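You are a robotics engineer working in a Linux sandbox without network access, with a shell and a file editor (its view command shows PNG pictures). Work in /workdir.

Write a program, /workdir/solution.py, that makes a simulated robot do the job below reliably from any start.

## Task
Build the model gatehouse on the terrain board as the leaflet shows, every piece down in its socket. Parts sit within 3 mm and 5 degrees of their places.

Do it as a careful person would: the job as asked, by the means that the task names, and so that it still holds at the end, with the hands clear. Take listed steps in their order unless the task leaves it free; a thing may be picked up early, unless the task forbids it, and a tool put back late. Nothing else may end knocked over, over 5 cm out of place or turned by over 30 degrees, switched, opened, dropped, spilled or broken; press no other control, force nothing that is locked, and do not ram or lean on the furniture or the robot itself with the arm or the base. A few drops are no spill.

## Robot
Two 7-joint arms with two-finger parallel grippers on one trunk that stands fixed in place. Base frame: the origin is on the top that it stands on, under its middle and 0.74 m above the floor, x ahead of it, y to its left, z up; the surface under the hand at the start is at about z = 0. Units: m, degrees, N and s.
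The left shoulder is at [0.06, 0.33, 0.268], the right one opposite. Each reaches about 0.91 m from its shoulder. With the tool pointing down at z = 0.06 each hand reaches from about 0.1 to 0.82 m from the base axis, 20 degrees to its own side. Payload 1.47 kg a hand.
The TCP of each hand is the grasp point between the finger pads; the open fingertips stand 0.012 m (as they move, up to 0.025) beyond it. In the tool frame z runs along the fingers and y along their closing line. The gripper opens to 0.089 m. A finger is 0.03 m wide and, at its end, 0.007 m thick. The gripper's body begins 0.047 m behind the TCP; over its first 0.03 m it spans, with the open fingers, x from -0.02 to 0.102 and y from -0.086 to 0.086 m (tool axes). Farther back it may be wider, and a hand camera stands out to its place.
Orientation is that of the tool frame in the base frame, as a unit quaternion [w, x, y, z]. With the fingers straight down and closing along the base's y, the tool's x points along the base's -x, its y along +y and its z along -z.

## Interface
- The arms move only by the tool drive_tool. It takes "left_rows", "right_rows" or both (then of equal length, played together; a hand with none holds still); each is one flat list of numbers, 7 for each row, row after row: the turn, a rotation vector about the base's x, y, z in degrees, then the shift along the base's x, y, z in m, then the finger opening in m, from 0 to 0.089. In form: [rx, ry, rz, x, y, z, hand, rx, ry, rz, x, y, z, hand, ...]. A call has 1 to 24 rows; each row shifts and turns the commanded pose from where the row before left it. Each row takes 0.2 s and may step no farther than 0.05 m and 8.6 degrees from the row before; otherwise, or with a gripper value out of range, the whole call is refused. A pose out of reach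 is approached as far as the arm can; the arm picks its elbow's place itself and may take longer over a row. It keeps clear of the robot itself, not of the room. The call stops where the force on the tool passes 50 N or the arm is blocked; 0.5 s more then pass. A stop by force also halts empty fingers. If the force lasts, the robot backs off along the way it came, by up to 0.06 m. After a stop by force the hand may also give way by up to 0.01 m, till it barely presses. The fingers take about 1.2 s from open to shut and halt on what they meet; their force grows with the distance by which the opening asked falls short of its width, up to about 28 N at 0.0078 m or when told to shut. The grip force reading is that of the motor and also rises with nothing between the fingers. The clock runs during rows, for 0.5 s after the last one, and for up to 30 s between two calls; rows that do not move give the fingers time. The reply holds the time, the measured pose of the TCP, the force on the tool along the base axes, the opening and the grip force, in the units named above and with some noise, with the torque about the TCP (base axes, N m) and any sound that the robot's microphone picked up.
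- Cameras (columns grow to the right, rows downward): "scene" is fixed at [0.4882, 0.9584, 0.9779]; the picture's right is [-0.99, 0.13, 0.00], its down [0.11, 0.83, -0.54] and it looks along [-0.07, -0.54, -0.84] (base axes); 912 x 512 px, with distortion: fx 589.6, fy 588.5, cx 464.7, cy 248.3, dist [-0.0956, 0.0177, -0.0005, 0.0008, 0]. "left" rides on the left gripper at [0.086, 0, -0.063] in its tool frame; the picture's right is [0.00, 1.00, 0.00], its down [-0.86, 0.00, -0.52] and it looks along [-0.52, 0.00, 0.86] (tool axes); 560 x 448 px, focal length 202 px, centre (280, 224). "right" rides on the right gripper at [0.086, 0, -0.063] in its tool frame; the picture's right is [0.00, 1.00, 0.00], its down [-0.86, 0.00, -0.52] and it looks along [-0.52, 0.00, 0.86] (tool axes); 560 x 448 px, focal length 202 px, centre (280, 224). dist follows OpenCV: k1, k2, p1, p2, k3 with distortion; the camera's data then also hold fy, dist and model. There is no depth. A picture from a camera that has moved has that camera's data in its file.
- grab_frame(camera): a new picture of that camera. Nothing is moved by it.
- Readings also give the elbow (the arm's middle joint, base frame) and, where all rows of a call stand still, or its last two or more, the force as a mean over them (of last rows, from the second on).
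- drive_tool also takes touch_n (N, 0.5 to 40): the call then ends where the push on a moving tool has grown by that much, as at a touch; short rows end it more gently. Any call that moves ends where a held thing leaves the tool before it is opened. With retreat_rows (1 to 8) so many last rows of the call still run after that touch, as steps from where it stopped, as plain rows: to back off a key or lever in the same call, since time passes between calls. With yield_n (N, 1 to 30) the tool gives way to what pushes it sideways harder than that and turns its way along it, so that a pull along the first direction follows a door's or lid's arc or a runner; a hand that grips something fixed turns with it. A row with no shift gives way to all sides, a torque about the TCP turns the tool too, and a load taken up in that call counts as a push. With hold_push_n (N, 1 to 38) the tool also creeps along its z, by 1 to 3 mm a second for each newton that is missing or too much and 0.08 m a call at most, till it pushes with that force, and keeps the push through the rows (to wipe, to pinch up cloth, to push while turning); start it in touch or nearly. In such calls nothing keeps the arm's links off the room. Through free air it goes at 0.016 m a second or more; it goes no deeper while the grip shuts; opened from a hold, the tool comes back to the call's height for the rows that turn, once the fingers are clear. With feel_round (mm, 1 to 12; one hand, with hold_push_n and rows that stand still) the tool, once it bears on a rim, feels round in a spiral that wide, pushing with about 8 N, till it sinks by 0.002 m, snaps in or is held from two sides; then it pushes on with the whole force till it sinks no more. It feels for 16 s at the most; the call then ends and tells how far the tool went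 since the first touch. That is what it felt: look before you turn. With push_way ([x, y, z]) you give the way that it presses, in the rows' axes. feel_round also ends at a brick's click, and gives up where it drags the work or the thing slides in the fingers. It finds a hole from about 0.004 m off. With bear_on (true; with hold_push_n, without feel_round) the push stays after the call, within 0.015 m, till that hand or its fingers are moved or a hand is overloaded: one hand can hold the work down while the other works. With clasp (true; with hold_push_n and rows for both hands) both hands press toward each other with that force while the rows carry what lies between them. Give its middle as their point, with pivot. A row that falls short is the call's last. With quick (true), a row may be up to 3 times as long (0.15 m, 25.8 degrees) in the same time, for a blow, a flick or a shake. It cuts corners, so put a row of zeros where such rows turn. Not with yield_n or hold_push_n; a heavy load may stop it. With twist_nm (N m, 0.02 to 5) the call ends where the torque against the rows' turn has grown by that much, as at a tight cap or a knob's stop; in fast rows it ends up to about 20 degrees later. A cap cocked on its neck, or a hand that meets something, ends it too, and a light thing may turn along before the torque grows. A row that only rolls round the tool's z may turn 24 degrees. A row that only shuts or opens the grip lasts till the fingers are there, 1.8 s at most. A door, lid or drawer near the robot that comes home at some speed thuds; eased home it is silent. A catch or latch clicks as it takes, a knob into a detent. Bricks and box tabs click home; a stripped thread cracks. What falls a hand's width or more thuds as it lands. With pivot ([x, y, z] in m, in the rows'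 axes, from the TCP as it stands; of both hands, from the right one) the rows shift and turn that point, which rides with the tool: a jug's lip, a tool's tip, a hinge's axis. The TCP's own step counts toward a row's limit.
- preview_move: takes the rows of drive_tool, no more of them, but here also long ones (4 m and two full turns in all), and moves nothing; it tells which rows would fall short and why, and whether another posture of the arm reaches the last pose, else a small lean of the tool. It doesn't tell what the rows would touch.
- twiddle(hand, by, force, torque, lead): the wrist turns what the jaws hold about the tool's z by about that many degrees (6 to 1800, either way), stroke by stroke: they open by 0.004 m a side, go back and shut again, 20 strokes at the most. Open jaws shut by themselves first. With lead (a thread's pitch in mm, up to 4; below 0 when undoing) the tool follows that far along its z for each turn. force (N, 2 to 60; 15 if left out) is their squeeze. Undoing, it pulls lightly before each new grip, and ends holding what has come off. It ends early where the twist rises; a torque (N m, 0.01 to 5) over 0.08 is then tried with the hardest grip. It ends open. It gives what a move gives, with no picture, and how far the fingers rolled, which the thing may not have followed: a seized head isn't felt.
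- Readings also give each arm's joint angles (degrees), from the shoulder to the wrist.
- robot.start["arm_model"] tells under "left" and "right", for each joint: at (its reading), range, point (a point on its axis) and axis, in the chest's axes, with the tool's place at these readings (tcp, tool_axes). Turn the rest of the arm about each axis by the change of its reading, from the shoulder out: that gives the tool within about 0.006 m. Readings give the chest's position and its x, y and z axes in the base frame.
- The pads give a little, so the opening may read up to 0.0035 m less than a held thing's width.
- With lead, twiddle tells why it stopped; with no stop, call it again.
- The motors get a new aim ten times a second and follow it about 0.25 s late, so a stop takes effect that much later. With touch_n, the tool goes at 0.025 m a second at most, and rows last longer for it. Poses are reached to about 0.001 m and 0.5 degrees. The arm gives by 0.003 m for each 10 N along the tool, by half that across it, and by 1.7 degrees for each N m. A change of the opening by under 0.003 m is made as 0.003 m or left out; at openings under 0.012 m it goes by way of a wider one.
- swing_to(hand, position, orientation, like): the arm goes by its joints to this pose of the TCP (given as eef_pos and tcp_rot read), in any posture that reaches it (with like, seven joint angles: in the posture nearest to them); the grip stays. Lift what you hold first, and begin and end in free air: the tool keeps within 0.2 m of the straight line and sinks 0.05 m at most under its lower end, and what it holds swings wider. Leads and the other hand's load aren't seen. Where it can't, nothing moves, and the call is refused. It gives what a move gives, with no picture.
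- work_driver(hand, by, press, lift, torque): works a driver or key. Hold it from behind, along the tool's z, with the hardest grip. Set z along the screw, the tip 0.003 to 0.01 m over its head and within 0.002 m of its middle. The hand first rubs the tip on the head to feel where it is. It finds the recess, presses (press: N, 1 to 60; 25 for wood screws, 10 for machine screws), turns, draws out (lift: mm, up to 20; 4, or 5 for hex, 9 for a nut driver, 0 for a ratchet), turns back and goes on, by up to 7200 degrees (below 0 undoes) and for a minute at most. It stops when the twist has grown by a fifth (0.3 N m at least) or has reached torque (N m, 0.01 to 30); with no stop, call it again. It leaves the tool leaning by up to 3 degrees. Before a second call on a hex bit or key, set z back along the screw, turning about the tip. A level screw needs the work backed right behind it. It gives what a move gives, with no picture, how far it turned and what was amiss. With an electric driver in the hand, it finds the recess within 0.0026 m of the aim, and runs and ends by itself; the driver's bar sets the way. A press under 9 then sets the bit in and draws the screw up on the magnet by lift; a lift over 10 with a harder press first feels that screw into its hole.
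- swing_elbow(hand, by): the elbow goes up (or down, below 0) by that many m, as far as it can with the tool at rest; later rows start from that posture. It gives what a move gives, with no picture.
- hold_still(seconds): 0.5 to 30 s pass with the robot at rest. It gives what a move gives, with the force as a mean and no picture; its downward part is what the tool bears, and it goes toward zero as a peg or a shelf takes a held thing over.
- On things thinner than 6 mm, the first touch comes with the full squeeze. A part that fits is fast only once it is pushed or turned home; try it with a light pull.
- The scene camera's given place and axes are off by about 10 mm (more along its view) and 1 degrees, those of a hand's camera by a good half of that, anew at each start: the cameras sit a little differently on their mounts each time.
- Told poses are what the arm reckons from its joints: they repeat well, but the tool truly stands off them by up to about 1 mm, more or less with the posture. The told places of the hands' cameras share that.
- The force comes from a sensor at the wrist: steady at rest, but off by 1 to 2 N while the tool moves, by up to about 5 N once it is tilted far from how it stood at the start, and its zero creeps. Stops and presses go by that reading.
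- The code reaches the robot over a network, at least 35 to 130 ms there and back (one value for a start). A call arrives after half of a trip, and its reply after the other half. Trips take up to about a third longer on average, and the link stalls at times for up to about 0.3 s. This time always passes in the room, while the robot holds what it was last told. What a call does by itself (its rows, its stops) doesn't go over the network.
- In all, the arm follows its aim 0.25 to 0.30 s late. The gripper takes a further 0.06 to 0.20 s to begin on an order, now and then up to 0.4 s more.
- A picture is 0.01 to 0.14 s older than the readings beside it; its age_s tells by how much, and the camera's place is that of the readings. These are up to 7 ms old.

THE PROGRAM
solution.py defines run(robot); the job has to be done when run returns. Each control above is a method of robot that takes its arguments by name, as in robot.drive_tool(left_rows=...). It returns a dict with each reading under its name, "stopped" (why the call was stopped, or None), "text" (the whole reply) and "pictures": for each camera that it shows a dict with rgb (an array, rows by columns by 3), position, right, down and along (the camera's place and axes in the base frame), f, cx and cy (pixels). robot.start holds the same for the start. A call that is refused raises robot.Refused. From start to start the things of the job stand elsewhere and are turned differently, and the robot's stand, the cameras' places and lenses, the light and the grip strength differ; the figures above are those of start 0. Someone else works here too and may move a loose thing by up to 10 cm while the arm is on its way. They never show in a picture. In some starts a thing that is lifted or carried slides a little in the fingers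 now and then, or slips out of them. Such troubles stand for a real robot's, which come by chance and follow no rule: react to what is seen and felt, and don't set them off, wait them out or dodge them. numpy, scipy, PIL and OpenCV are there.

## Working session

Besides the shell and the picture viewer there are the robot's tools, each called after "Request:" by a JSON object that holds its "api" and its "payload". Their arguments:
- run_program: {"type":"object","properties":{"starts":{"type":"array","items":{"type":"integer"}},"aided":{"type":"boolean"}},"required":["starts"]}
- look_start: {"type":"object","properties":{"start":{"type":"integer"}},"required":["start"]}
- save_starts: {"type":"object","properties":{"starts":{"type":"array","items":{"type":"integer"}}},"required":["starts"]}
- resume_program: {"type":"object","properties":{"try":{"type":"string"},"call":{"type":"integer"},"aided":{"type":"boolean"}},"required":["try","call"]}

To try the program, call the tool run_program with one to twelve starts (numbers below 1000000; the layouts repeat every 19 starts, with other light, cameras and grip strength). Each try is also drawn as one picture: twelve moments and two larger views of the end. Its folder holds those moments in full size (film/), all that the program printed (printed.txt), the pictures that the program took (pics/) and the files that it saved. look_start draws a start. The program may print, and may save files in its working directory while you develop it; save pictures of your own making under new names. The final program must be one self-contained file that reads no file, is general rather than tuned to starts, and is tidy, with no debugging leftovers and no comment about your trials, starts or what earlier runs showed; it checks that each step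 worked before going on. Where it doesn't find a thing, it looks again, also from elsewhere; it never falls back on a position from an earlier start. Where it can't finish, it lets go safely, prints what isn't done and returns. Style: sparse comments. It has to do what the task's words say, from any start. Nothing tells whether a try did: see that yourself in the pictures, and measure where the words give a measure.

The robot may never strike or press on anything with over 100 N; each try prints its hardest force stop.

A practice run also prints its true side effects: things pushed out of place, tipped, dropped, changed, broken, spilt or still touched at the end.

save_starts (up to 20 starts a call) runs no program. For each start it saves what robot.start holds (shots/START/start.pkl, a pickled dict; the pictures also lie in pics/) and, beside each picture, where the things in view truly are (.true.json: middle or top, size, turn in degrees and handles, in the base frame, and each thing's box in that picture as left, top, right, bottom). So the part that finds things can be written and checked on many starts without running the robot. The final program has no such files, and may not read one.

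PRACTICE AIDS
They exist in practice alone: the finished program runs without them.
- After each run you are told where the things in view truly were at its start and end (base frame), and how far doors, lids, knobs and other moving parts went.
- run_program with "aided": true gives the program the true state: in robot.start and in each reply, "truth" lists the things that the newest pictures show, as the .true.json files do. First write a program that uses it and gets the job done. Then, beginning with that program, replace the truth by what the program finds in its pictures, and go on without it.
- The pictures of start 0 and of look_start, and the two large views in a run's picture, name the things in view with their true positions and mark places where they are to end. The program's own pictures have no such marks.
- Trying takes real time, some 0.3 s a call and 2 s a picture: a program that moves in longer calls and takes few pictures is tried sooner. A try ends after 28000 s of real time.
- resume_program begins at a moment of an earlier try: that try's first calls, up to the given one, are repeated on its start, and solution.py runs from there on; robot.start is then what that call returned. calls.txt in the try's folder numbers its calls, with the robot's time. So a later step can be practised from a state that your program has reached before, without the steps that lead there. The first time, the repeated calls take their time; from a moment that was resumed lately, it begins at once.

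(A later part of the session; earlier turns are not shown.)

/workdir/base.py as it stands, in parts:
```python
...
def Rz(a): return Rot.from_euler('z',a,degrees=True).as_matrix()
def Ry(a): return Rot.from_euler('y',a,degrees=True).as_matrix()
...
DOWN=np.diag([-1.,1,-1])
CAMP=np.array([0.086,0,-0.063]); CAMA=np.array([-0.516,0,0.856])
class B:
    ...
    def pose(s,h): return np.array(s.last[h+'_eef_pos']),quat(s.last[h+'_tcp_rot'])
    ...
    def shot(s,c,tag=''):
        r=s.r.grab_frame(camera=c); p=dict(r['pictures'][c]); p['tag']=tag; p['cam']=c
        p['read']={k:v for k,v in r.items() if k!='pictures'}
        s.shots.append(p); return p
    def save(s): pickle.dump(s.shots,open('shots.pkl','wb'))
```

View /workdir/v/a.png

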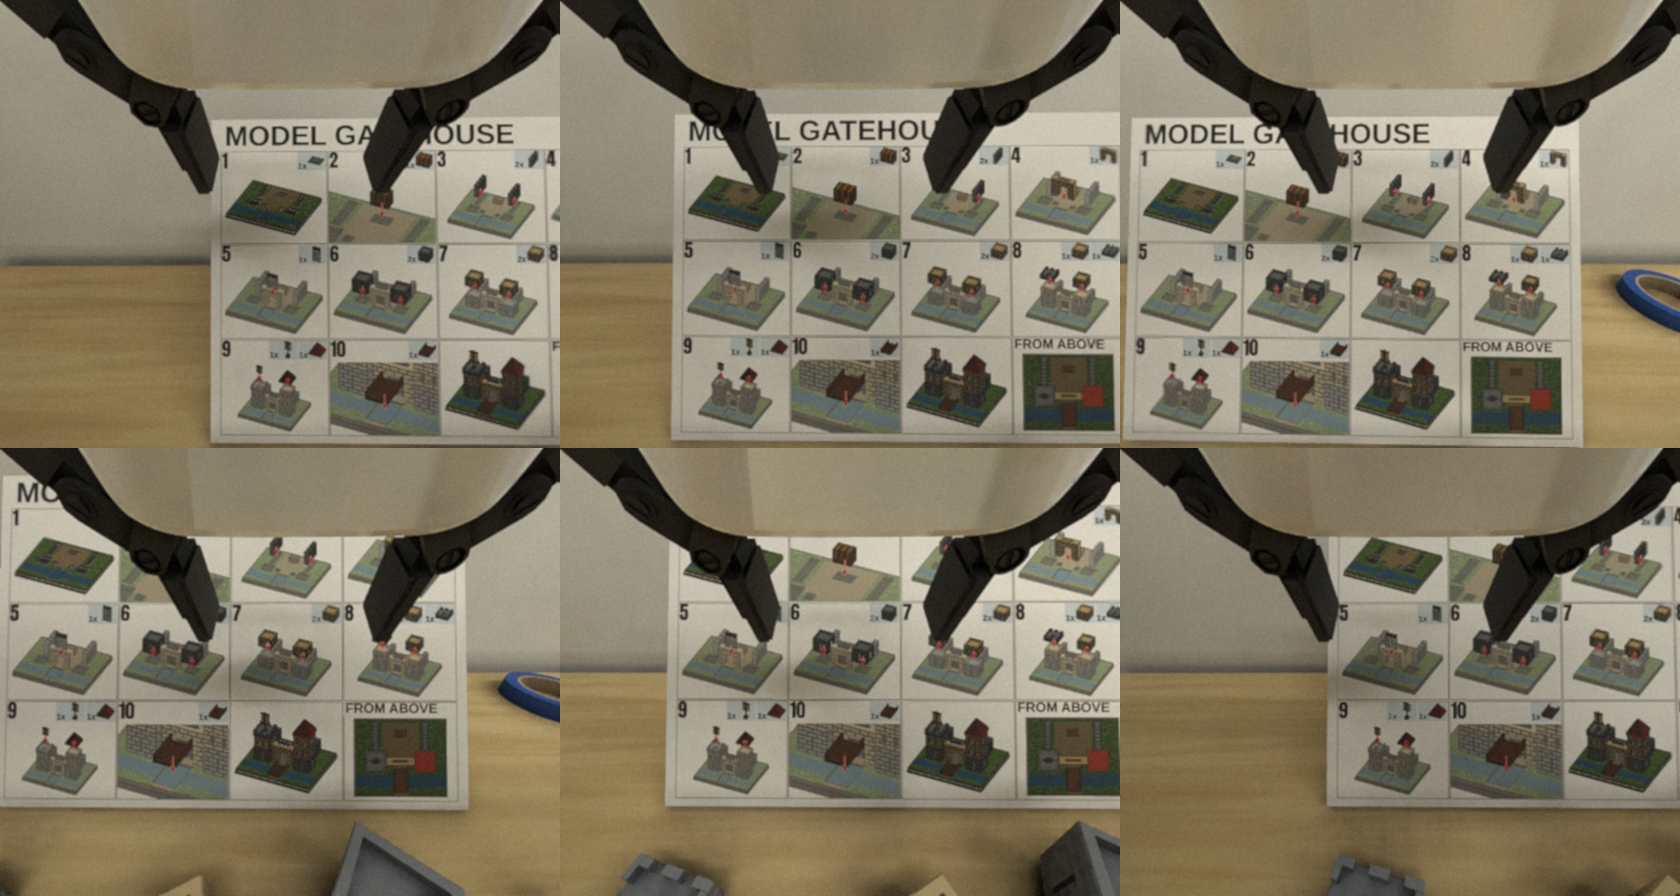

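View /workdir/v/b.png

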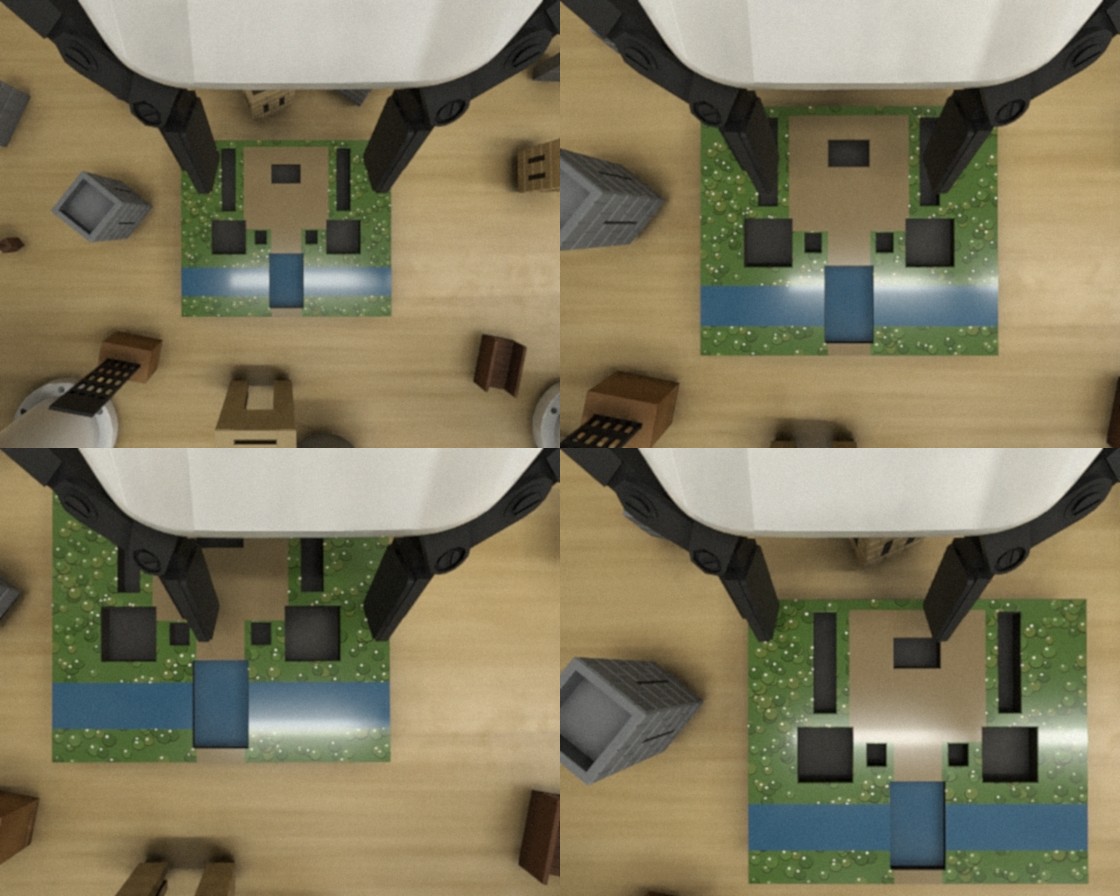

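```bash
cd /workdir; cat > leaf.py <<'E'
import pickle,cv2,numpy as np
S=pickle.load(open('runs/002_start8/shots.pkl','rb'))
ims=[cv2.rotate(s['rgb'][...,::-1],cv2.ROTATE_180) for s in S[1:9]]
K=4
ref=cv2.resize(ims[2],None,fx=K,fy=K,interpolation=cv2.INTER_LANCZOS4)
sift=cv2.SIFT_create()
m=np.ones((448,560),np.uint8)*255
m[:100]=0; cv2.fillPoly(m,[np.array([[0,0],[0,40],[130,125],[190,200],[225,200],[220,140],[190,80]]),np.array([[560,0],[560,50],[450,130],[390,200],[355,200],[358,140],[390,80]])],0)
M=cv2.resize(m,None,fx=K,fy=K)
k0,d0=sift.detectAndCompute(ref,M)
acc=np.zeros(ref.shape);w=np.zeros(ref.shape[:2])
for im in ims:
    b=cv2.resize(im,None,fx=K,fy=K,interpolation=cv2.INTER_LANCZOS4)
    k,d=sift.detectAndCompute(b,M)
    ms=[a for a,c in cv2.BFMatcher().knnMatch(d,d0,k=2) if a.distance<.7*c.distance]
    H,_=cv2.findHomography(np.float32([k[a.queryIdx].pt for a in ms]),np.float32([k0[a.trainIdx].pt for a in ms]),cv2.RANSAC,2)
    ww=cv2.warpPerspective(M,H,ref.shape[1::-1])/255.
    acc+=cv2.warpPerspective(b,H,ref.shape[1::-1])*ww[...,None];w+=ww
o=acc/np.maximum(w,1e-3)[...,None]
o=o+2.0*(o-cv2.GaussianBlur(o,(0,0),4))
o=255*np.clip(o/190,0,1)**0.7
cv2.imwrite('v/a.png',o[560:1780,30:1860].astype(np.uint8))
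E
python3 leaf.py
```

```text
(no output)
```

View /workdir/v/a.png

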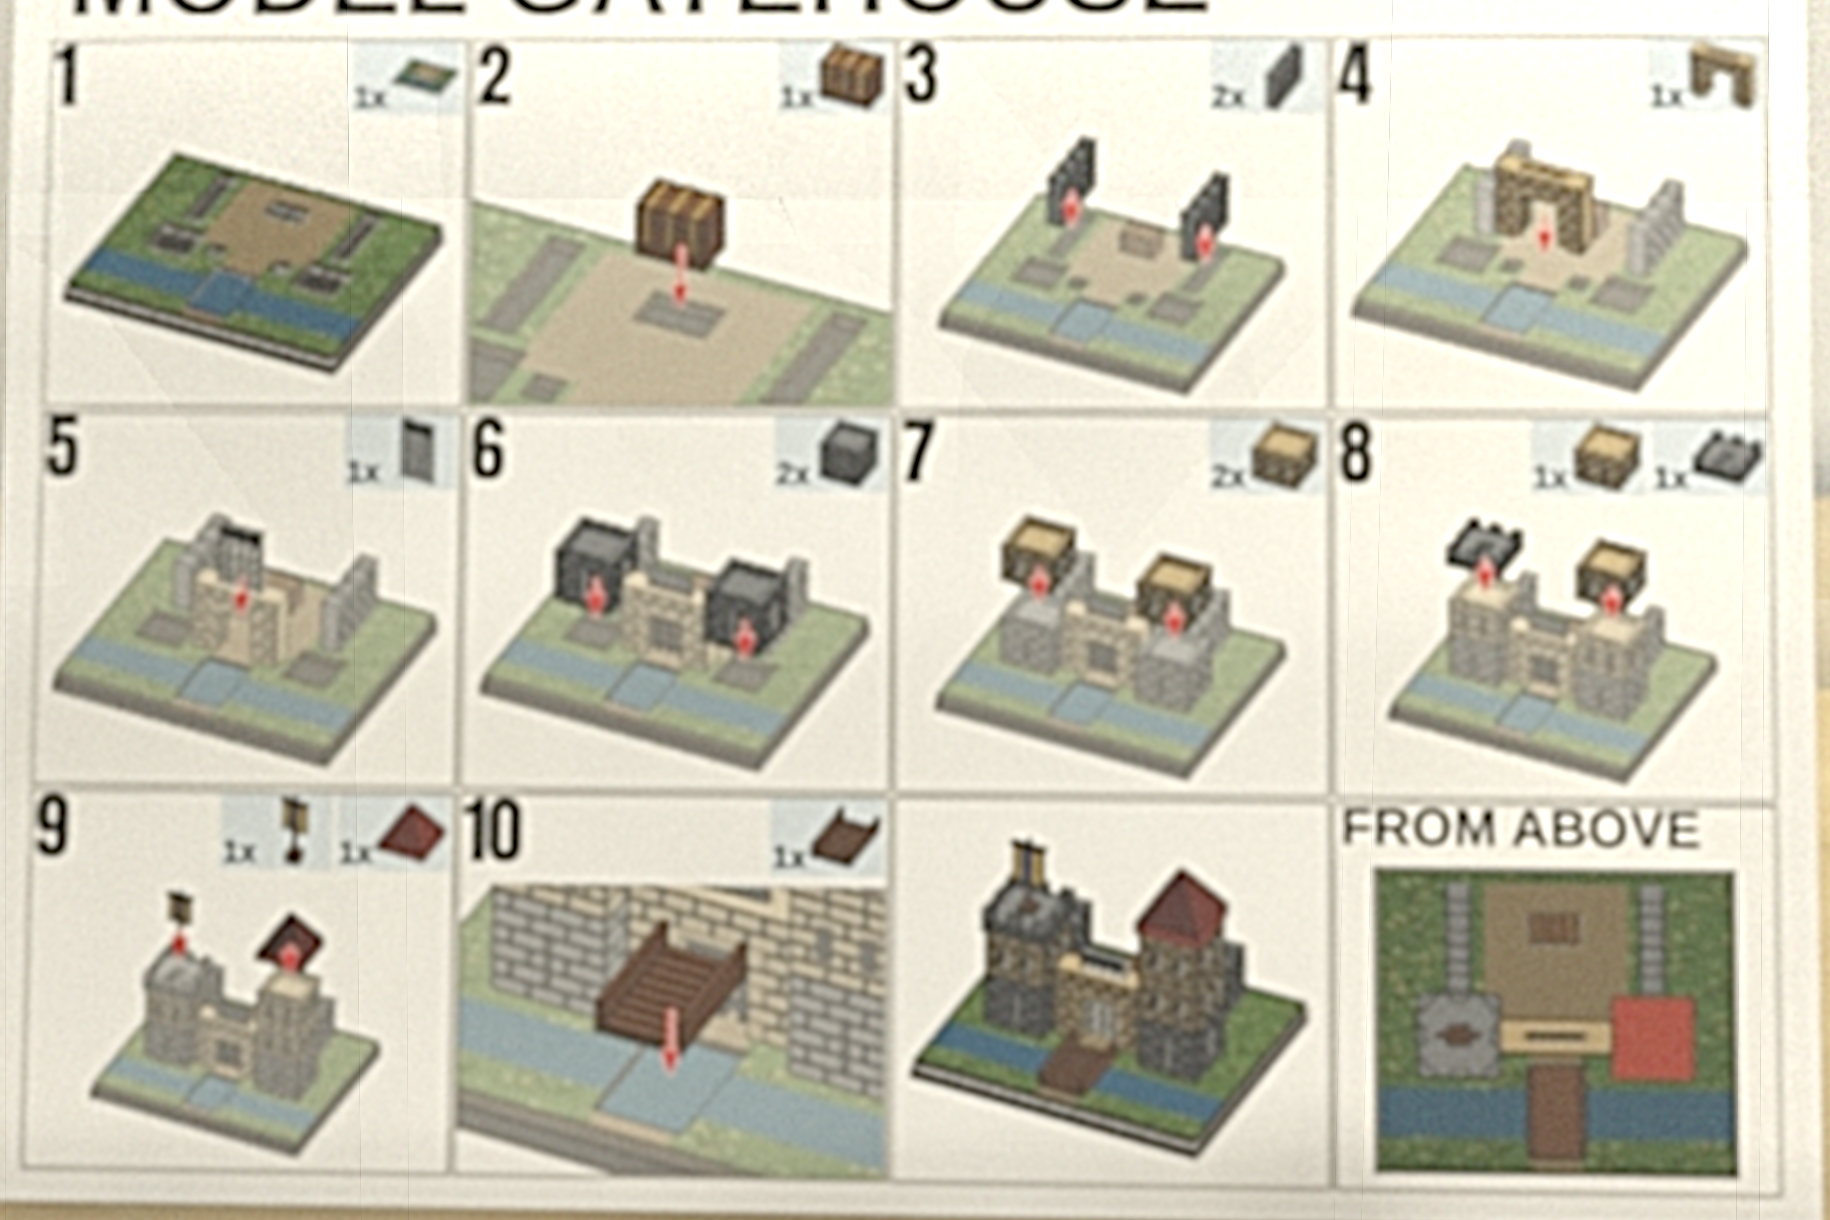

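Request:
{"api": "look_start", "payload": {"start": 16}}

```text
time_s: 0.0
left_eef_pos: [0.3685, 0.4453, 0.3383]
left_tcp_rot: [-0.001, 0.002, 1.0, 0.0]
left_contact_force: [0.0, 0.0, 0.0]
left_moment: [0.0, 0.0, 0.0]
left_grip_width: 0.0888
left_grip_force: 0.0
left_joint angles: [-55.2, -33.0, 25.3, 125.5, 13.5, 85.1, 145.1]
left_elbow: [0.0102, 0.2189, 0.5399]
right_eef_pos: [0.3901, 0.0328, 0.311]
right_tcp_rot: [0.0, 0.0, 1.0, 0.0]
right_contact_force: [0.0, 0.0, 0.0]
right_moment: [0.0, 0.0, 0.0]
right_grip_width: 0.0888
right_grip_force: 0.0
right_joint angles: [41.6, 2.1, 6.3, 100.8, -0.2, 77.1, -132.2]
right_elbow: [0.1029, -0.2841, 0.5588]
chest position: [0.0001, -0.0, 0.2681]
chest axes: [[1.0, 0.0002, 0.0], [-0.0002, 1.0, 0.0], [0.0, 0.0, 1.0]]
pictures: runs/003_start16/pics/000_scene.png, runs/003_start16/pics/000_right.png, runs/003_start16/pics/000_left.png
```

```bash
cd /workdir; cp v/a.png v/leaflet.png; cat > leaf2.py <<'E'
import pickle,cv2,numpy as np
ref=cv2.resize(cv2.imread('v/leaflet.png'),None,fx=.15,fy=.15,interpolation=cv2.INTER_AREA)
ref2=cv2.resize(ref,None,fx=3,fy=3,interpolation=cv2.INTER_CUBIC)
sift=cv2.AffineFeature_create(cv2.SIFT_create())
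k0,d0=sift.detectAndCompute(ref,None)
s2=cv2.SIFT_create()
out=[]
for i in range(19):
    best=(0,None)
    for c in ('scene','left','right'):
        im=cv2.imread(f'shots/{i}/pics/000_{c}.png')
        k,d=s2.detectAndCompute(im,None)
        ms=[a for a,c in cv2.BFMatcher().knnMatch(d,d0,k=2) if a.distance<.85*c.distance]
        if len(ms)<8: continue
        H,inl=cv2.findHomography(np.float32([k[a.queryIdx].pt for a in ms]),np.float32([k0[a.trainIdx].pt for a in ms]),cv2.RANSAC,3)
        if H is None: continue
        w=cv2.warpPerspective(im,H,ref.shape[1::-1])
        sc=np.corrcoef(w[120:].ravel(),ref[120:].ravel())[0,1]
        if sc>best[0]: best=(sc,w)
    w=best[1] if best[1] is not None else ref*0
    w=cv2.resize(w,None,fx=1.3,fy=1.3); cv2.putText(w,str(i),(5,40),0,1,(0,0,255),2); out.append(w)
out.append(out[0]*0)
cv2.imwrite('v/a.png',np.vstack([np.hstack(out[k:k+5]) for k in range(0,20,5)]))
E
python3 leaf2.py 2>&1 | tail -3
```

```text
(no output)
```

View /workdir/v/a.png

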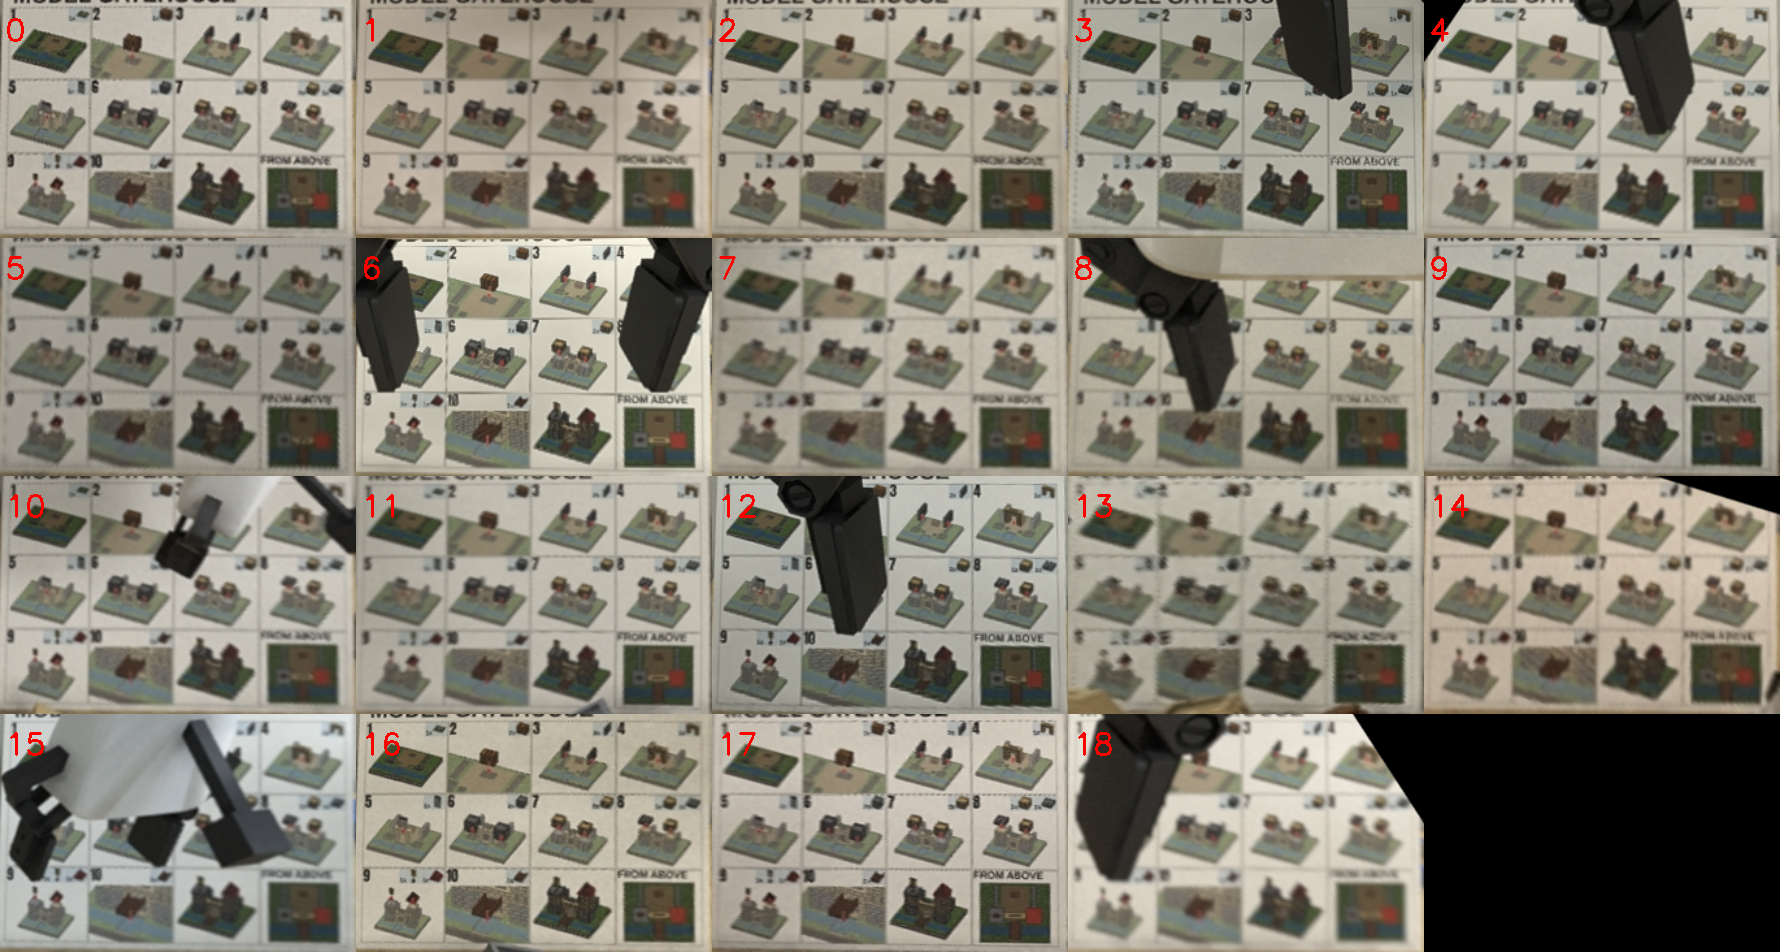

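View /workdir/runs/003_start16/pics/000_scene.png

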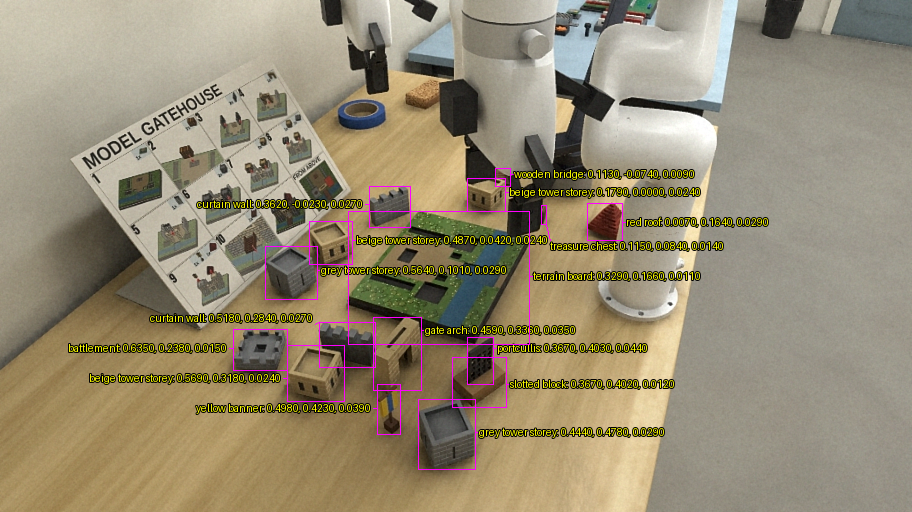

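```bash
cd /workdir; cat >> base.py <<'E'
SH={'left':np.array([0.06,0.33]),'right':np.array([0.06,-0.33])}
def wrap(a): return (a+180)%360-180
def az(h,p): d=np.array(p[:2])-SH[h]; return np.degrees(np.arctan2(d[1],d[0]))
def go(b,h,p,yaw,tilt=0,g=None,step=0.04,**kw):
    p0,R0=b.pose(h); p=np.array(p,float)
    if g is not None:b.g[h]=g
    y=R0[:,1]; y0=np.degrees(np.arctan2(-y[0],y[1])); t0=np.degrees(np.arctan2(-(Rz(-y0)@R0)[0,2],-R0[2,2]))
    q7=b.last[h+'_joint angles'][6]*(1 if h=='right' else -1)
    r0=az(h,p0)-180-y0; r0=q7+wrap(r0-q7)
    r1=wrap(az(h,p)-180-yaw)
    dy=(az(h,p)-az(h,p0))-(r1-r0)
    n=max(1,int(np.ceil(max(np.linalg.norm(p-p0)/step,np.hypot(dy,tilt-t0)/8))))
    rows=[];Rp=R0
    for i in range(1,n+1):
        R=Rz(y0+dy*i/n)@Ry(t0+(tilt-t0)*i/n)@DOWN
        rows.append([float(x) for x in list(Rot.from_matrix(R@Rp.T).as_rotvec(degrees=True))+list((p-p0)/n)+[b.g[h]]]);Rp=R
    for k in range(0,n,24):
        b.last=b.r.drive_tool(**{h+'_rows':sum(rows[k:k+24],[])},**kw)
        if b.last['stopped']: print('STOP',b.last['stopped']);break
    e=b.pose(h)[0]-p
    print(h,np.round(p,3),round(yaw),tilt,'err',np.round(e*1000,1),b.last[h+'_joint angles'],b.last['time_s'])
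def look(b,h,c,yaw,tilt,dist,tag=''):
    R=Rz(yaw)@Ry(tilt)@DOWN
    go(b,h,np.array(c)-R@(CAMP+CAMA*dist),yaw,tilt)
    b.last=b.r.hold_still(seconds=0.5)
    return b.shot(h,tag)
def grip(b,h,g):
    b.g[h]=g; b.last=b.r.drive_tool(**{h+'_rows':[0,0,0,0,0,0,g]})
    print('grip',b.last[h+'_grip_width'],b.last[h+'_grip_force'],b.last[h+'_contact_force'],b.last['time_s'])
E
cat base.py > solution.py; cat >> solution.py <<'E'
def run(robot):
    b=B(robot)
    park={'left':[0.3,0.6,0.3],'right':[0.3,-0.6,0.3]}
    for h in park: go(b,h,park[h],0)
    for h,s in (('right',1),('left',-1)):
        go(b,h,[0.33,-0.1*s,0.22],0)
        for yaw,t,d,c in ((0,31,.17,(0,0)),(0,0,.2,(0,0)),(-60,15,.18,(.03,.03)),(-120,0,.2,(-.03,0)),(-180,25,.15,(0.02,0)),(-180,0,.18,(-0.02,0)),(-270,10,.18,(0,.03)),(-90,31,.15,(0,0.0)),(0,15,.14,(-.04,0.05)),(0,15,.14,(-.04,-0.05)),(0,15,.14,(.05,0.05)),(0,15,.14,(.05,-0.05))):
            look(b,h,[0.315+c[0],0.05+c[1],0.015],yaw*s,t,d,'board')
        go(b,h,[0.33,-0.1*s,0.25],0)
        go(b,h,park[h],0)
    P={'left':[('grey',.339,.254),('beige',.277,.537),('batt',.499,.226),('banner',.295,.396),('wall',.456,.401),('port',.156,.243)],
       'right':[('roof',.357,-.39),('chest',.498,-.161),('beige',.385,-.268),('wall',.51,-.305)]}
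    for h,L in P.items():
        for n,x,y in L:
            if n=='port': continue
            a=az(h,(x,y))
            for r in (-140,-50,40,130):
                if n in('batt','chest') and abs(r)<90: r*=1.8
                look(b,h,[x,y,0.03],a-180-r,0,0.155,n)
        go(b,h,park[h],0)
    h='right'
    go(b,h,[0.3,0.0,0.25],0)
    for n,x,y in (('arch',.112,.081),('port',.156,.243)):
        for yaw in (180,225,270) : look(b,h,[x+0.03,y-0.02,0.03],yaw,0,0.18,n)
    go(b,h,[0.3,0.0,0.25],0)
    go(b,h,park[h],0)
    b.save()
E
```

```text
(no output)
```

Request:
{"api": "run_program", "payload": {"starts": [8], "aided": true}}

```text
start 8: the program ran to its end; ended at 369 s after 227 calls; force stops 0; side effects: none; picture: runs/004_start8/film.png
truly, at the start (base frame, m): grey tower storey middle [0.339, 0.254, 0.029], turned -39.0 degrees; grey tower storey middle [0.503, -0.036, 0.029], turned 146.0 degrees; beige tower storey middle [0.277, 0.537, 0.024], turned -118.0 degrees; beige tower storey middle [0.385, -0.268, 0.024], turned 1.0 degrees; beige tower storey middle [0.484, 0.074, 0.024], turned 24.0 degrees; battlement middle [0.499, 0.226, 0.015], turned 77.0 degrees; yellow banner middle [0.295, 0.396, 0.039], turned -55.0 degrees; red roof middle [0.357, -0.39, 0.029], turned -167.0 degrees; gate arch middle [0.112, 0.081, 0.035], turned -90.0 degrees; portcullis middle [0.156, 0.243, 0.044], turned -101.0 degrees; curtain wall middle [0.456, 0.401, 0.027], turned -116.0 degrees; curtain wall middle [0.51, -0.305, 0.027], turned 177.0 degrees; wooden bridge middle [0.143, -0.217, 0.009], turned 79.0 degrees; treasure chest middle [0.498, -0.161, 0.014], turned -58.0 degrees; gatehouse leaflet middle [0.669, 0.062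, 0.133], turned -90.0 degrees; terrain board middle [0.315, 0.05, 0.011], turned -90.0 degrees
truly, at the end (base frame, m): grey tower storey middle [0.339, 0.254, 0.029], turned -39.0 degrees; grey tower storey middle [0.503, -0.036, 0.029], turned 146.0 degrees; beige tower storey middle [0.277, 0.537, 0.024], turned -118.0 degrees; beige tower storey middle [0.385, -0.268, 0.024], turned 1.0 degrees; beige tower storey middle [0.484, 0.074, 0.024], turned 24.0 degrees; battlement middle [0.499, 0.226, 0.015], turned 77.0 degrees; yellow banner middle [0.295, 0.396, 0.039], turned -55.0 degrees; red roof middle [0.357, -0.39, 0.029], turned -167.0 degrees; gate arch middle [0.112, 0.081, 0.035], turned -90.0 degrees; portcullis middle [0.156, 0.243, 0.044], turned -101.0 degrees; curtain wall middle [0.456, 0.401, 0.027], turned -116.0 degrees; curtain wall middle [0.51, -0.305, 0.027], turned 177.0 degrees; wooden bridge middle [0.143, -0.217, 0.009], turned 79.0 degrees; treasure chest middle [0.498, -0.161, 0.014], turned -58.0 degrees; slotted block middle [0.157, 0.242, 0.012], turned -101.0 degrees; sanding block middle [0.63, -0.56, 0.015], turned -100.0 degrees
6.6, 154.8, -67.5, 80.2, 91.4] 251.2
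right [ 0.362 -0.386  0.1  ] -321 0 err [-1.   0.5  0.7] [-119.8, 55.9, 108.3, 154.7, -58.9, 66.9, 175.7] 255.3
right [ 0.504 -0.163  0.1  ] -19 0 err [1.7 1.2 0.5] [-51.5, 80.5, 97.0, 119.2, -78.5, 91.2, -92.7] 266.0
right [ 0.5   -0.167  0.1  ] -69 0 err [ 0.  -0.4 -0.3] [-53.0, 76.8, 95.6, 120.6, -76.1, 88.3, -42.8] 269.1
right [ 0.494 -0.156  0.1  ] -231 0 err [ 0.1 -0.8  0.4] [-53.0, 60.1, 88.4, 122.1, -64.9, 73.5, 116.0] 275.2
right [ 0.5   -0.155  0.1  ] -289 0 err [-0.5 -0.1  0.5] [-51.5, 51.9, 84.0, 121.6, -58.4, 66.9, 170.3] 278.5
right [ 0.39  -0.271  0.1  ] -29 0 err [0.  0.2 0.9] [-83.6, 87.0, 104.6, 147.1, -76.2, 95.0, -85.9] 287.4
right [ 0.382 -0.273  0.1  ] -119 0 err [ 0.  -0.1 -1.2] [-86.9, 78.6, 103.9, 148.7, -72.0, 87.6, 2.0] 291.5
right [ 0.38  -0.265  0.1  ] -209 0 err [-0.3  0.8 -0.1] [-89.1, 66.4, 104.1, 150.0, -66.5, 76.6, 90.5] 295.7
right [ 0.388 -0.263  0.1  ] -299 0 err [-0.  -1.   0.2] [-93.1, 48.9, 104.6, 149.8, -55.9, 61.9, 172.9] 299.8
right [ 0.515 -0.309  0.1  ] -37 0 err [-0.7 -1.   0.3] [-72.5, 81.1, 98.0, 123.2, -77.8, 92.0, -91.5] 308.7
right [ 0.506 -0.31   0.1  ] -127 0 err [0.3 0.1 0. ] [-74.7, 74.0, 95.6, 125.4, -73.8, 85.5, -2.1] 312.8
right [ 0.505 -0.301  0.1  ] -217 0 err [ 0.1  0.3 -0.1] [-74.6, 64.5, 92.1, 126.1, -67.7, 76.9, 86.5] 317.0
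right [ 0.514 -0.3    0.1  ] -307 0 err [ 0.6 -0.1  0.7] [-73.0, 51.0, 86.1, 125.5, -58.3, 66.0, 171.3] 321.1
right [ 0.3 -0.6  0.3] 0 0 err [-1.4 -0.5  0.4] [-152.5, 49.5, 127.5, 125.1, -37.1, 89.9, 166.9] 325.0
right [0.3  0.   0.25] 0 0 err [-0.9 -1.9  0.3] [-23.2, 77.0, 119.6, 120.2, -62.2, 107.5, -75.2] 335.2
right [0.149 0.061 0.121] 180 0 err [ 1.1 -0.8  0.6] [-15.4, 41.4, 97.2, 136.9, -49.0, 60.5, 113.9] 340.4
right [0.147 0.066 0.121] 225 0 err [-0.4  0.   0.4] [-11.4, 50.3, 96.9, 134.8, -55.9, 67.5, 73.8] 343.3
right [0.142 0.068 0.121] 270 0 err [-0.  -0.4 -0.3] [-9.3, 58.6, 98.0, 134.1, -61.6, 73.7, 32.9] 346.2
right [0.193 0.223 0.121] 180 0 err [-29.  -88.6  -0.4] [3.7, 52.6, 87.1, 119.8, -57.4, 70.4, 65.1] 349.1
right [0.191 0.228 0.121] 225 0 err [-27.1 -93.7  -0.3] [3.6, 52.6, 87.1, 119.9, -57.4, 70.4, 65.1] 351.1
right [0.186 0.23  0.121] 270 0 err [-22.2 -95.7  -0.3] [3.6, 52.6, 87.1, 119.9, -57.4, 70.4, 65.1] 353.0
right [0.3  0.   0.25] 0 0 err [-0.9 -0.8  0. ] [-24.5, 74.5, 118.7, 120.6, -61.1, 105.1, -76.1] 358.1
right [ 0.3 -0.6  0.3] 0 0 err [-0.4  1.6  0.6] [-155.1, 46.3, 128.4, 125.1, -34.7, 88.4, 165.0] 368.6
```

```bash
cd /workdir; head -52 runs/004_start8/printed.txt | cut -c1-140
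```

```text
left [0.3 0.6 0.3] 0 0 err [ 0.2 -0.3 -0.2] [-40.1, -23.1, -6.8, 127.6, -2.8, 75.4, 134.3] 2.8
right [ 0.3 -0.6  0.3] 0 0 err [-1.  -1.9  0.4] [-61.5, -23.3, 10.6, 127.4, 4.4, 75.6, 127.3] 13.0
right [ 0.33 -0.1   0.22] 0 0 err [ 1.3 -0.2  1.9] [51.0, -22.0, -9.6, 139.3, -4.4, 62.5, -136.1] 23.4
right [0.356 0.05  0.087] 0 31 err [ 0.7 -0.8  1.6] [49.2, 29.7, -8.0, 101.0, 25.1, 75.5, -150.7] 26.0
right [0.298 0.05  0.123] 0 0 err [-0.7  1.1 -0.7] [65.7, 4.6, -7.6, 130.2, 0.7, 45.3, -122.1] 29.3
right [0.353 0.065 0.105] -60 15 err [-0.4 -0.2 -0.1] [62.7, 11.8, -13.9, 126.3, 26.8, 40.0, -91.3] 33.5
right [0.294 0.065 0.123] -120 0 err [ 0.1  0.5 -0. ] [75.9, 6.4, -16.7, 128.3, 2.8, 45.5, -2.4] 36.9
right [0.3   0.05  0.071] -180 25 err [ 0.2 -0.4  0.4] [91.2, 9.1, -27.9, 140.0, -43.2, 27.3, 102.0] 40.4
right [0.302 0.05  0.106] -180 0 err [-0.4 -0.3  0. ] [78.0, 7.1, -20.6, 130.8, 3.8, 42.8, 54.6] 43.1
right [0.315 0.089 0.106] -270 10 err [-0.2  1.   0.1] [87.9, 21.2, -29.5, 112.6, 6.1, 57.3, 145.9] 47.2
right [0.315 0.009 0.067] -90 31 err [-0.3  0.2  0.9] [-41.2, 38.3, 71.5, 149.9, -68.5, 7.6, -1.3] 54.0
right [0.303 0.1   0.066] 0 15 err [ 1.8  0.3 -0. ] [-7.8, 64.6, 78.8, 110.0, -53.3, 70.9, -88.5] 58.1
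right [0.303 0.    0.066] 0 15 err [0.2 0.  0.1] [-28.9, 62.2, 84.8, 127.8, -54.4, 69.2, -91.4] 60.4
right [0.393 0.1   0.066] 0 15 err [ 0.4 -0.3  0.3] [-5.5, 67.2, 75.8, 95.5, -52.5, 76.5, -99.7] 63.7
right [0.393 0.    0.066] 0 15 err [ 0.5  1.  -0.8] [-24.7, 65.0, 80.4, 112.2, -53.6, 75.2, -102.2] 66.8
right [ 0.33 -0.1   0.25] 0 0 err [-0.8 -0.4  0.1] [-59.4, 58.0, 123.0, 132.3, -45.6, 89.1, -97.7] 69.7
right [ 0.3 -0.6  0.3] 0 0 err [ 2.4 -0.1 -0.2] [-161.3, 40.5, 130.5, 125.5, -29.8, 84.4, 160.2] 79.9
left [0.33 0.1  0.22] 0 0 err [ 1.7 -0.1 -0.9] [74.6, -25.4, -31.0, 139.5, -14.4, 63.3, -127.2] 91.0
left [0.356 0.05  0.087] 0 31 err [ 0.6  0.  -0.5] [72.3, 25.9, -41.8, 115.0, 32.1, 77.8, -167.0] 92.5
left [0.298 0.05  0.123] 0 0 err [-0.8 -0.4  0.8] [87.9, -13.3, -38.4, 146.8, -11.8, 44.0, -121.2] 95.0
left [0.353 0.095 0.105] 60 15 err [-0.7  0.8 -0.4] [81.9, -9.2, -50.0, 147.2, 12.7, 39.1, -97.2] 98.4
left [0.294 0.035 0.123] 120 0 err [ 0.5 -0.6 -0.1] [70.8, -9.0, -19.2, 145.1, -4.3, 43.4, -5.3] 101.7
left [0.3   0.05  0.071] 180 25 err [-0.4  0.4  0.1] [45.5, -5.7, 8.1, 156.8, -56.3, 23.4, 105.2] 105.3
left [0.302 0.05  0.106] 180 0 err [-0.6  0.2 -0.2] [53.5, -7.5, -4.4, 147.5, -0.5, 40.0, 49.5] 107.8
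left [0.315 0.071 0.106] 270 10 err [-0.4 -0.9 -0.2] [49.8, -3.3, -0.9, 141.5, -8.8, 49.9, 145.0] 111.9
left [0.315 0.091 0.067] 90 31 err [-0.3  0.2 -0.2] [46.2, 15.3, -35.6, 148.2, -103.9, -40.4, 32.9] 118.2
left [0.303 0.1   0.066] 0 15 err [ 0.4 -1.  -0. ] [57.9, 29.9, -28.6, 114.7, -153.5, -55.1, 12.5] 122.4
left [0.303 0.    0.066] 0 15 err [-0.5  0.2 -0. ] [64.0, 40.3, -26.2, 96.8, -149.7, -61.8, 23.4] 124.7
left [0.393 0.1   0.066] 0 15 err [ 0.4 -0.3 -0.2] [48.4, 42.6, -28.8, 94.1, -151.9, -64.7, 7.9] 127.2
left [0.393 0.    0.066] 0 15 err [-0.7 -0.1  0.1] [54.1, 53.8, -27.8, 73.5, -148.1, -73.0, 20.4] 129.5
left [0.33 0.1  0.25] 0 0 err [ 0.2 -0.6 -1.2] [75.9, 8.0, -39.6, 105.9, -174.3, -67.9, 34.5] 132.6
left [0.3 0.6 0.3] 0 0 err [   6.3 -128.5  -14.8] [42.0, 57.4, -122.4, 123.1, -134.0, -94.7, 175.2] 140.6
left [0.342 0.249 0.1  ] -55 0 err [-36.6 220.2 182.5] [42.5, 57.9, -122.5, 123.9, -133.8, -94.5, 175.6] 141.4
left [0.334 0.251 0.1  ] -145 0 err [-0.4 -1.  -0.4] [85.8, 69.7, -100.7, 143.3, -111.0, -80.0, 157.4] 144.7
left [0.336 0.259 0.1  ] -235 0 err [ 1.1 -0.3 -0.2] [86.8, 47.8, -96.4, 141.0, -123.2, -62.2, 76.5] 148.8
left [0.344 0.257 0.1  ] -325 0 err [-0.3  0.2  0. ] [83.2, 24.6, -83.1, 135.1, -145.5, -47.5, 10.2] 152.9
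left [0.283 0.537 0.1  ] 4 0 err [ 14.9 -62.8   0. ] [35.4, 86.1, -104.1, 146.4, -104.0, -94.7, 175.5] 161.8
left [0.277 0.531 0.1  ] -86 0 err [-0.3  0.2 -0.3] [25.7, 69.9, -100.0, 141.4, -110.2, -80.1, 157.7] 164.1
left [0.271 0.537 0.1  ] -176 0 err [ 0.1  0.7 -0.2] [26.1, 49.4, -95.1, 139.1, -122.0, -63.6, 76.3] 168.2
left [0.277 0.543 0.1  ] -266 0 err [ 0.5  0.5 -0.6] [22.0, 26.8, -81.5, 133.4, -143.1, -48.4, 8.8] 172.3
left [0.503 0.221 0.1  ] -53 0 err [-68.5  99.2  -1.2] [58.2, 84.5, -99.3, 123.6, -99.6, -94.7, 175.7] 178.6
left [0.498 0.22  0.1  ] -103 0 err [-63.5 100.3  -1.2] [58.2, 84.5, -99.3, 123.6, -99.6, -94.7, 175.7] 180.8
left [0.499 0.232 0.1  ] -265 0 err [-0.  -1.2  1.1] [55.3, 55.3, -71.6, 98.0, -124.2, -70.8, 63.6] 186.3
left [0.504 0.23  0.1  ] -323 0 err [0.4 0.7 0.8] [49.5, 47.5, -59.7, 95.4, -134.8, -64.3, 13.3] 189.6
left [0.3   0.394 0.1  ] -24 0 err [ 50.2 -41.    0.3] [61.3, 86.0, -103.6, 143.9, -102.9, -94.8, 175.1] 197.7
left [0.293 0.391 0.1  ] -114 0 err [-0.  -0.  -0.4] [59.9, 69.6, -105.7, 153.2, -113.1, -79.0, 152.3] 199.8
left [0.29  0.398 0.1  ] -204 0 err [ 0.3 -0.3 -0.6] [65.1, 47.3, -105.3, 150.5, -125.4, -60.1, 73.5] 204.0
left [0.297 0.401 0.1  ] -294 0 err [ 0.1  0.6 -0.3] [70.7, 21.0, -100.4, 143.9, -149.8, -44.3, 12.4] 208.1
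left [0.461 0.398 0.1  ] -30 0 err [-46.9   2.3  -0.2] [47.2, 84.6, -100.0, 127.0, -100.3, -94.6, 175.4] 215.4
left [0.453 0.396 0.1  ] -120 0 err [-0.  -0.1  0.3] [44.9, 76.5, -94.4, 116.5, -103.9, -88.1, 168.6] 217.6
left [0.451 0.404 0.1  ] -210 0 err [-0.2 -0.4  0. ] [42.7, 54.5, -81.1, 114.5, -120.5, -69.1, 87.1] 221.7
left [0.459 0.406 0.1  ] -300 0 err [ 0.1 -0.4  0.2] [33.1, 39.7, -62.8, 109.0, -138.0, -58.3, 11.4] 225.9
```

View /workdir/runs/004_start8/film.png

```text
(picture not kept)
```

```bash
cd /workdir; cat > ba.py <<'E'
import pickle,cv2,numpy as np,sys
from scipy.optimize import least_squares
from scipy.spatial.transform import Rotation as Rot
S=pickle.load(open('runs/004_start8/shots.pkl','rb'))
def cam(s,c=np.zeros(8)):
    R=np.array([s['right'],s['down'],s['along']]).T; u,_,v=np.linalg.svd(R);R=u@v
    return np.array(s['position'])+R@c[3:6]/1000,R@Rot.from_rotvec(c[:3],degrees=True).as_matrix(),s['f']*(1+c[6]/100),c[7]
def proj(C,P):
    q=(P-C[0])@C[1]; x=q[...,:2]/q[...,2:]; x=x*(1+C[3]*(x**2).sum(-1,keepdims=True))
    return x*C[2]+[279.5,223.5]
m=np.ones((448,560),np.uint8)*255
m[:100]=0; cv2.fillPoly(m,[np.array([[0,0],[0,40],[130,125],[190,200],[225,200],[220,140],[190,80]]),np.array([[560,0],[560,50],[450,130],[390,200],[355,200],[358,140],[390,80]])],0)
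m=m[::-1,::-1].copy()
def grid(z,K=2.,W=280,H=240):
    u,v=np.meshgrid((np.arange(int(W*K))+.5)/K-W/2,(np.arange(int(H*K))+.5)/K-H/2)
    return np.stack([0.315-v/1000,0.05-u/1000,u*0+z],-1)
def rect(s,c,G):
    uv=proj(cam(s,c),G).astype(np.float32)
    return cv2.remap(s['rgb'],uv[...,0],uv[...,1],cv2.INTER_CUBIC),cv2.remap(m,uv[...,0],uv[...,1],cv2.INTER_NEAREST),uv
if __name__=='__main__':
  res={}
  for h in ('right','left'):
    V=[s for s in S if s['tag']=='board' and s['cam']==h]
    c=np.zeros(8);z=0.018
    for it in range(3):
        G=grid(z); Rr=[rect(s,c,G) for s in V]
        def hp(i): g=i.astype(np.float32).mean(-1); g=np.log(g+10); return g-cv2.GaussianBlur(g,(0,0),8)
        H=[hp(r[0]) for r in Rr]; ref=0
        mk=cv2.erode(Rr[ref][1],np.ones((25,25)));mk[:45]=0;mk[-45:]=0;mk[:,:45]=0;mk[:,-45:]=0
        rgb=Rr[ref][0].astype(int); gr=((rgb[...,1]>rgb[...,0])&(rgb[...,1]>rgb[...,2]+15)).astype(np.float32); mk[cv2.blur(gr,(25,25))<.8]=0
        pts=cv2.goodFeaturesToTrack(H[ref],120,.01,14,mask=mk)[:,0].astype(int)
        obs=[];w=12;r=24 if it==0 else 5
        for j,(x,y) in enumerate(pts):
            T=H[ref][y-w:y+w+1,x-w:x+w+1]
            for i in range(len(V)):
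                if Rr[i][1][y-w-r:y+w+r+1,x-w-r:x+w+r+1].min()==0: continue
                k=cv2.matchTemplate(H[i][y-w-r:y+w+r+1,x-w-r:x+w+r+1],T,cv2.TM_CCOEFF_NORMED); a,b=np.unravel_index(k.argmax(),k.shape)
                if k[a,b]<.7 or min(a,b)==0 or max(a,b)==2*r: continue
                f=lambda l,m,r:(l-r)/(2*(l-2*m+r))
                p=np.float32([[x+b-r+f(*k[a,b-1:b+2]),y+a-r+f(*k[a-1:a+2,b])]])
                P=G[0,0]+np.array([-p[0,1]/2000,-p[0,0]/2000,0])
                obs.append((i,j,*proj(cam(V[i],c),P)))
        obs=np.array(obs);I=obs[:,0].astype(int);J=obs[:,1].astype(int)
        def res_(x,free=False):
            X=np.zeros((len(obs),2));dist=np.zeros(len(obs))
            for i,s in enumerate(V):
                C=cam(s,x[:8]);n=(obs[I==i,2:]-[279.5,223.5])/C[2]; n0=n
                for _ in range(3): n=n0/(1+C[3]*(n**2).sum(-1,keepdims=True))
                d=np.c_[n,np.ones(len(n))]@C[1].T;t=(x[8]/1000-C[0][2])/d[:,2];X[I==i]=C[0][:2]+d[:,:2]*t[:,None]
            M=np.array([np.bincount(J,X[:,k])/np.maximum(1,np.bincount(J)) for k in (0,1)]).T
            return ((X-M[J])*1000).ravel()
        o=least_squares(res_,np.r_[c,z*1000],loss='soft_l1',f_scale=.3);c=o.x[:8];z=o.x[8]/1000
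        r_=o.fun.reshape(-1,2);print(h,len(obs),np.round(o.x,3),np.median(np.abs(r_)))
    print(np.round([np.median(r_[I==i],0) for i in range(len(V))],2).T)
    res[h]=(c,z)
    G=grid(z,5); Rr=[rect(s,c,G) for s in V]
    A=np.array([np.where(r[1][...,None]>0,r[0],np.nan) for r in Rr],np.float32)
    med=np.nan_to_num(np.nanmedian(A,0)); cv2.imwrite(f'v/board_{h}.png',med[...,::-1])
  pickle.dump(res,open('cal8.pkl','wb'))
E
python3 ba.py 2>&1 | grep -v Warn
```

```text
[ WARN:0@7.867] global loadsave.cpp:1063 imwrite_ Unsupported depth image for selected encoder is fallbacked to CV_8U.
right 547 [ -0.031   0.193   0.023   6.108   6.626 -10.683   0.076  -0.     22.   ] 0.15412954855059668
right 987 [ 3.2000e-02  1.8100e-01  8.5000e-02  6.5800e+00  7.1210e+00 -1.0535e+01
 -1.0000e-03  1.0000e-03  2.1818e+01] 0.09746933145729497
right 991 [ 3.3000e-02  1.8100e-01  9.2000e-02  6.5800e+00  7.1190e+00 -1.0519e+01
 -1.3000e-02  1.0000e-03  2.1826e+01] 0.0966200310287494
[[-0.04  0.08 -0.   -0.32  0.02  0.03 -0.07  0.12 -0.02  0.17  0.04 -0.04]
 [ 0.16 -0.01 -0.05  0.16 -0.16 -0.01 -0.05 -0.04 -0.04 -0.09 -0.06 -0.02]]
left 647 [-1.1600e-01 -2.8400e-01 -3.8600e-01  1.6110e+00  1.0600e+00  3.8980e+00
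  3.1900e-01  1.0000e-03  2.2047e+01] 0.11076366190768128
left 885 [-8.2000e-02 -2.7100e-01 -3.9000e-01  1.5790e+00  1.1590e+00  4.0190e+00
  3.0100e-01  1.0000e-03  2.2047e+01] 0.10697885611581082
left 913 [-0.081 -0.274 -0.39   1.59   1.163  4.043  0.297  0.    22.041] 0.10753850134568145
[[-0.06 -0.21 -0.02 -0.05  0.01 -0.06  0.11 -0.12  0.18  0.24  0.03  0.03]
 [-0.01 -0.19  0.07  0.01  0.18 -0.04  0.01 -0.06  0.05  0.01  0.07 -0.16]]
```

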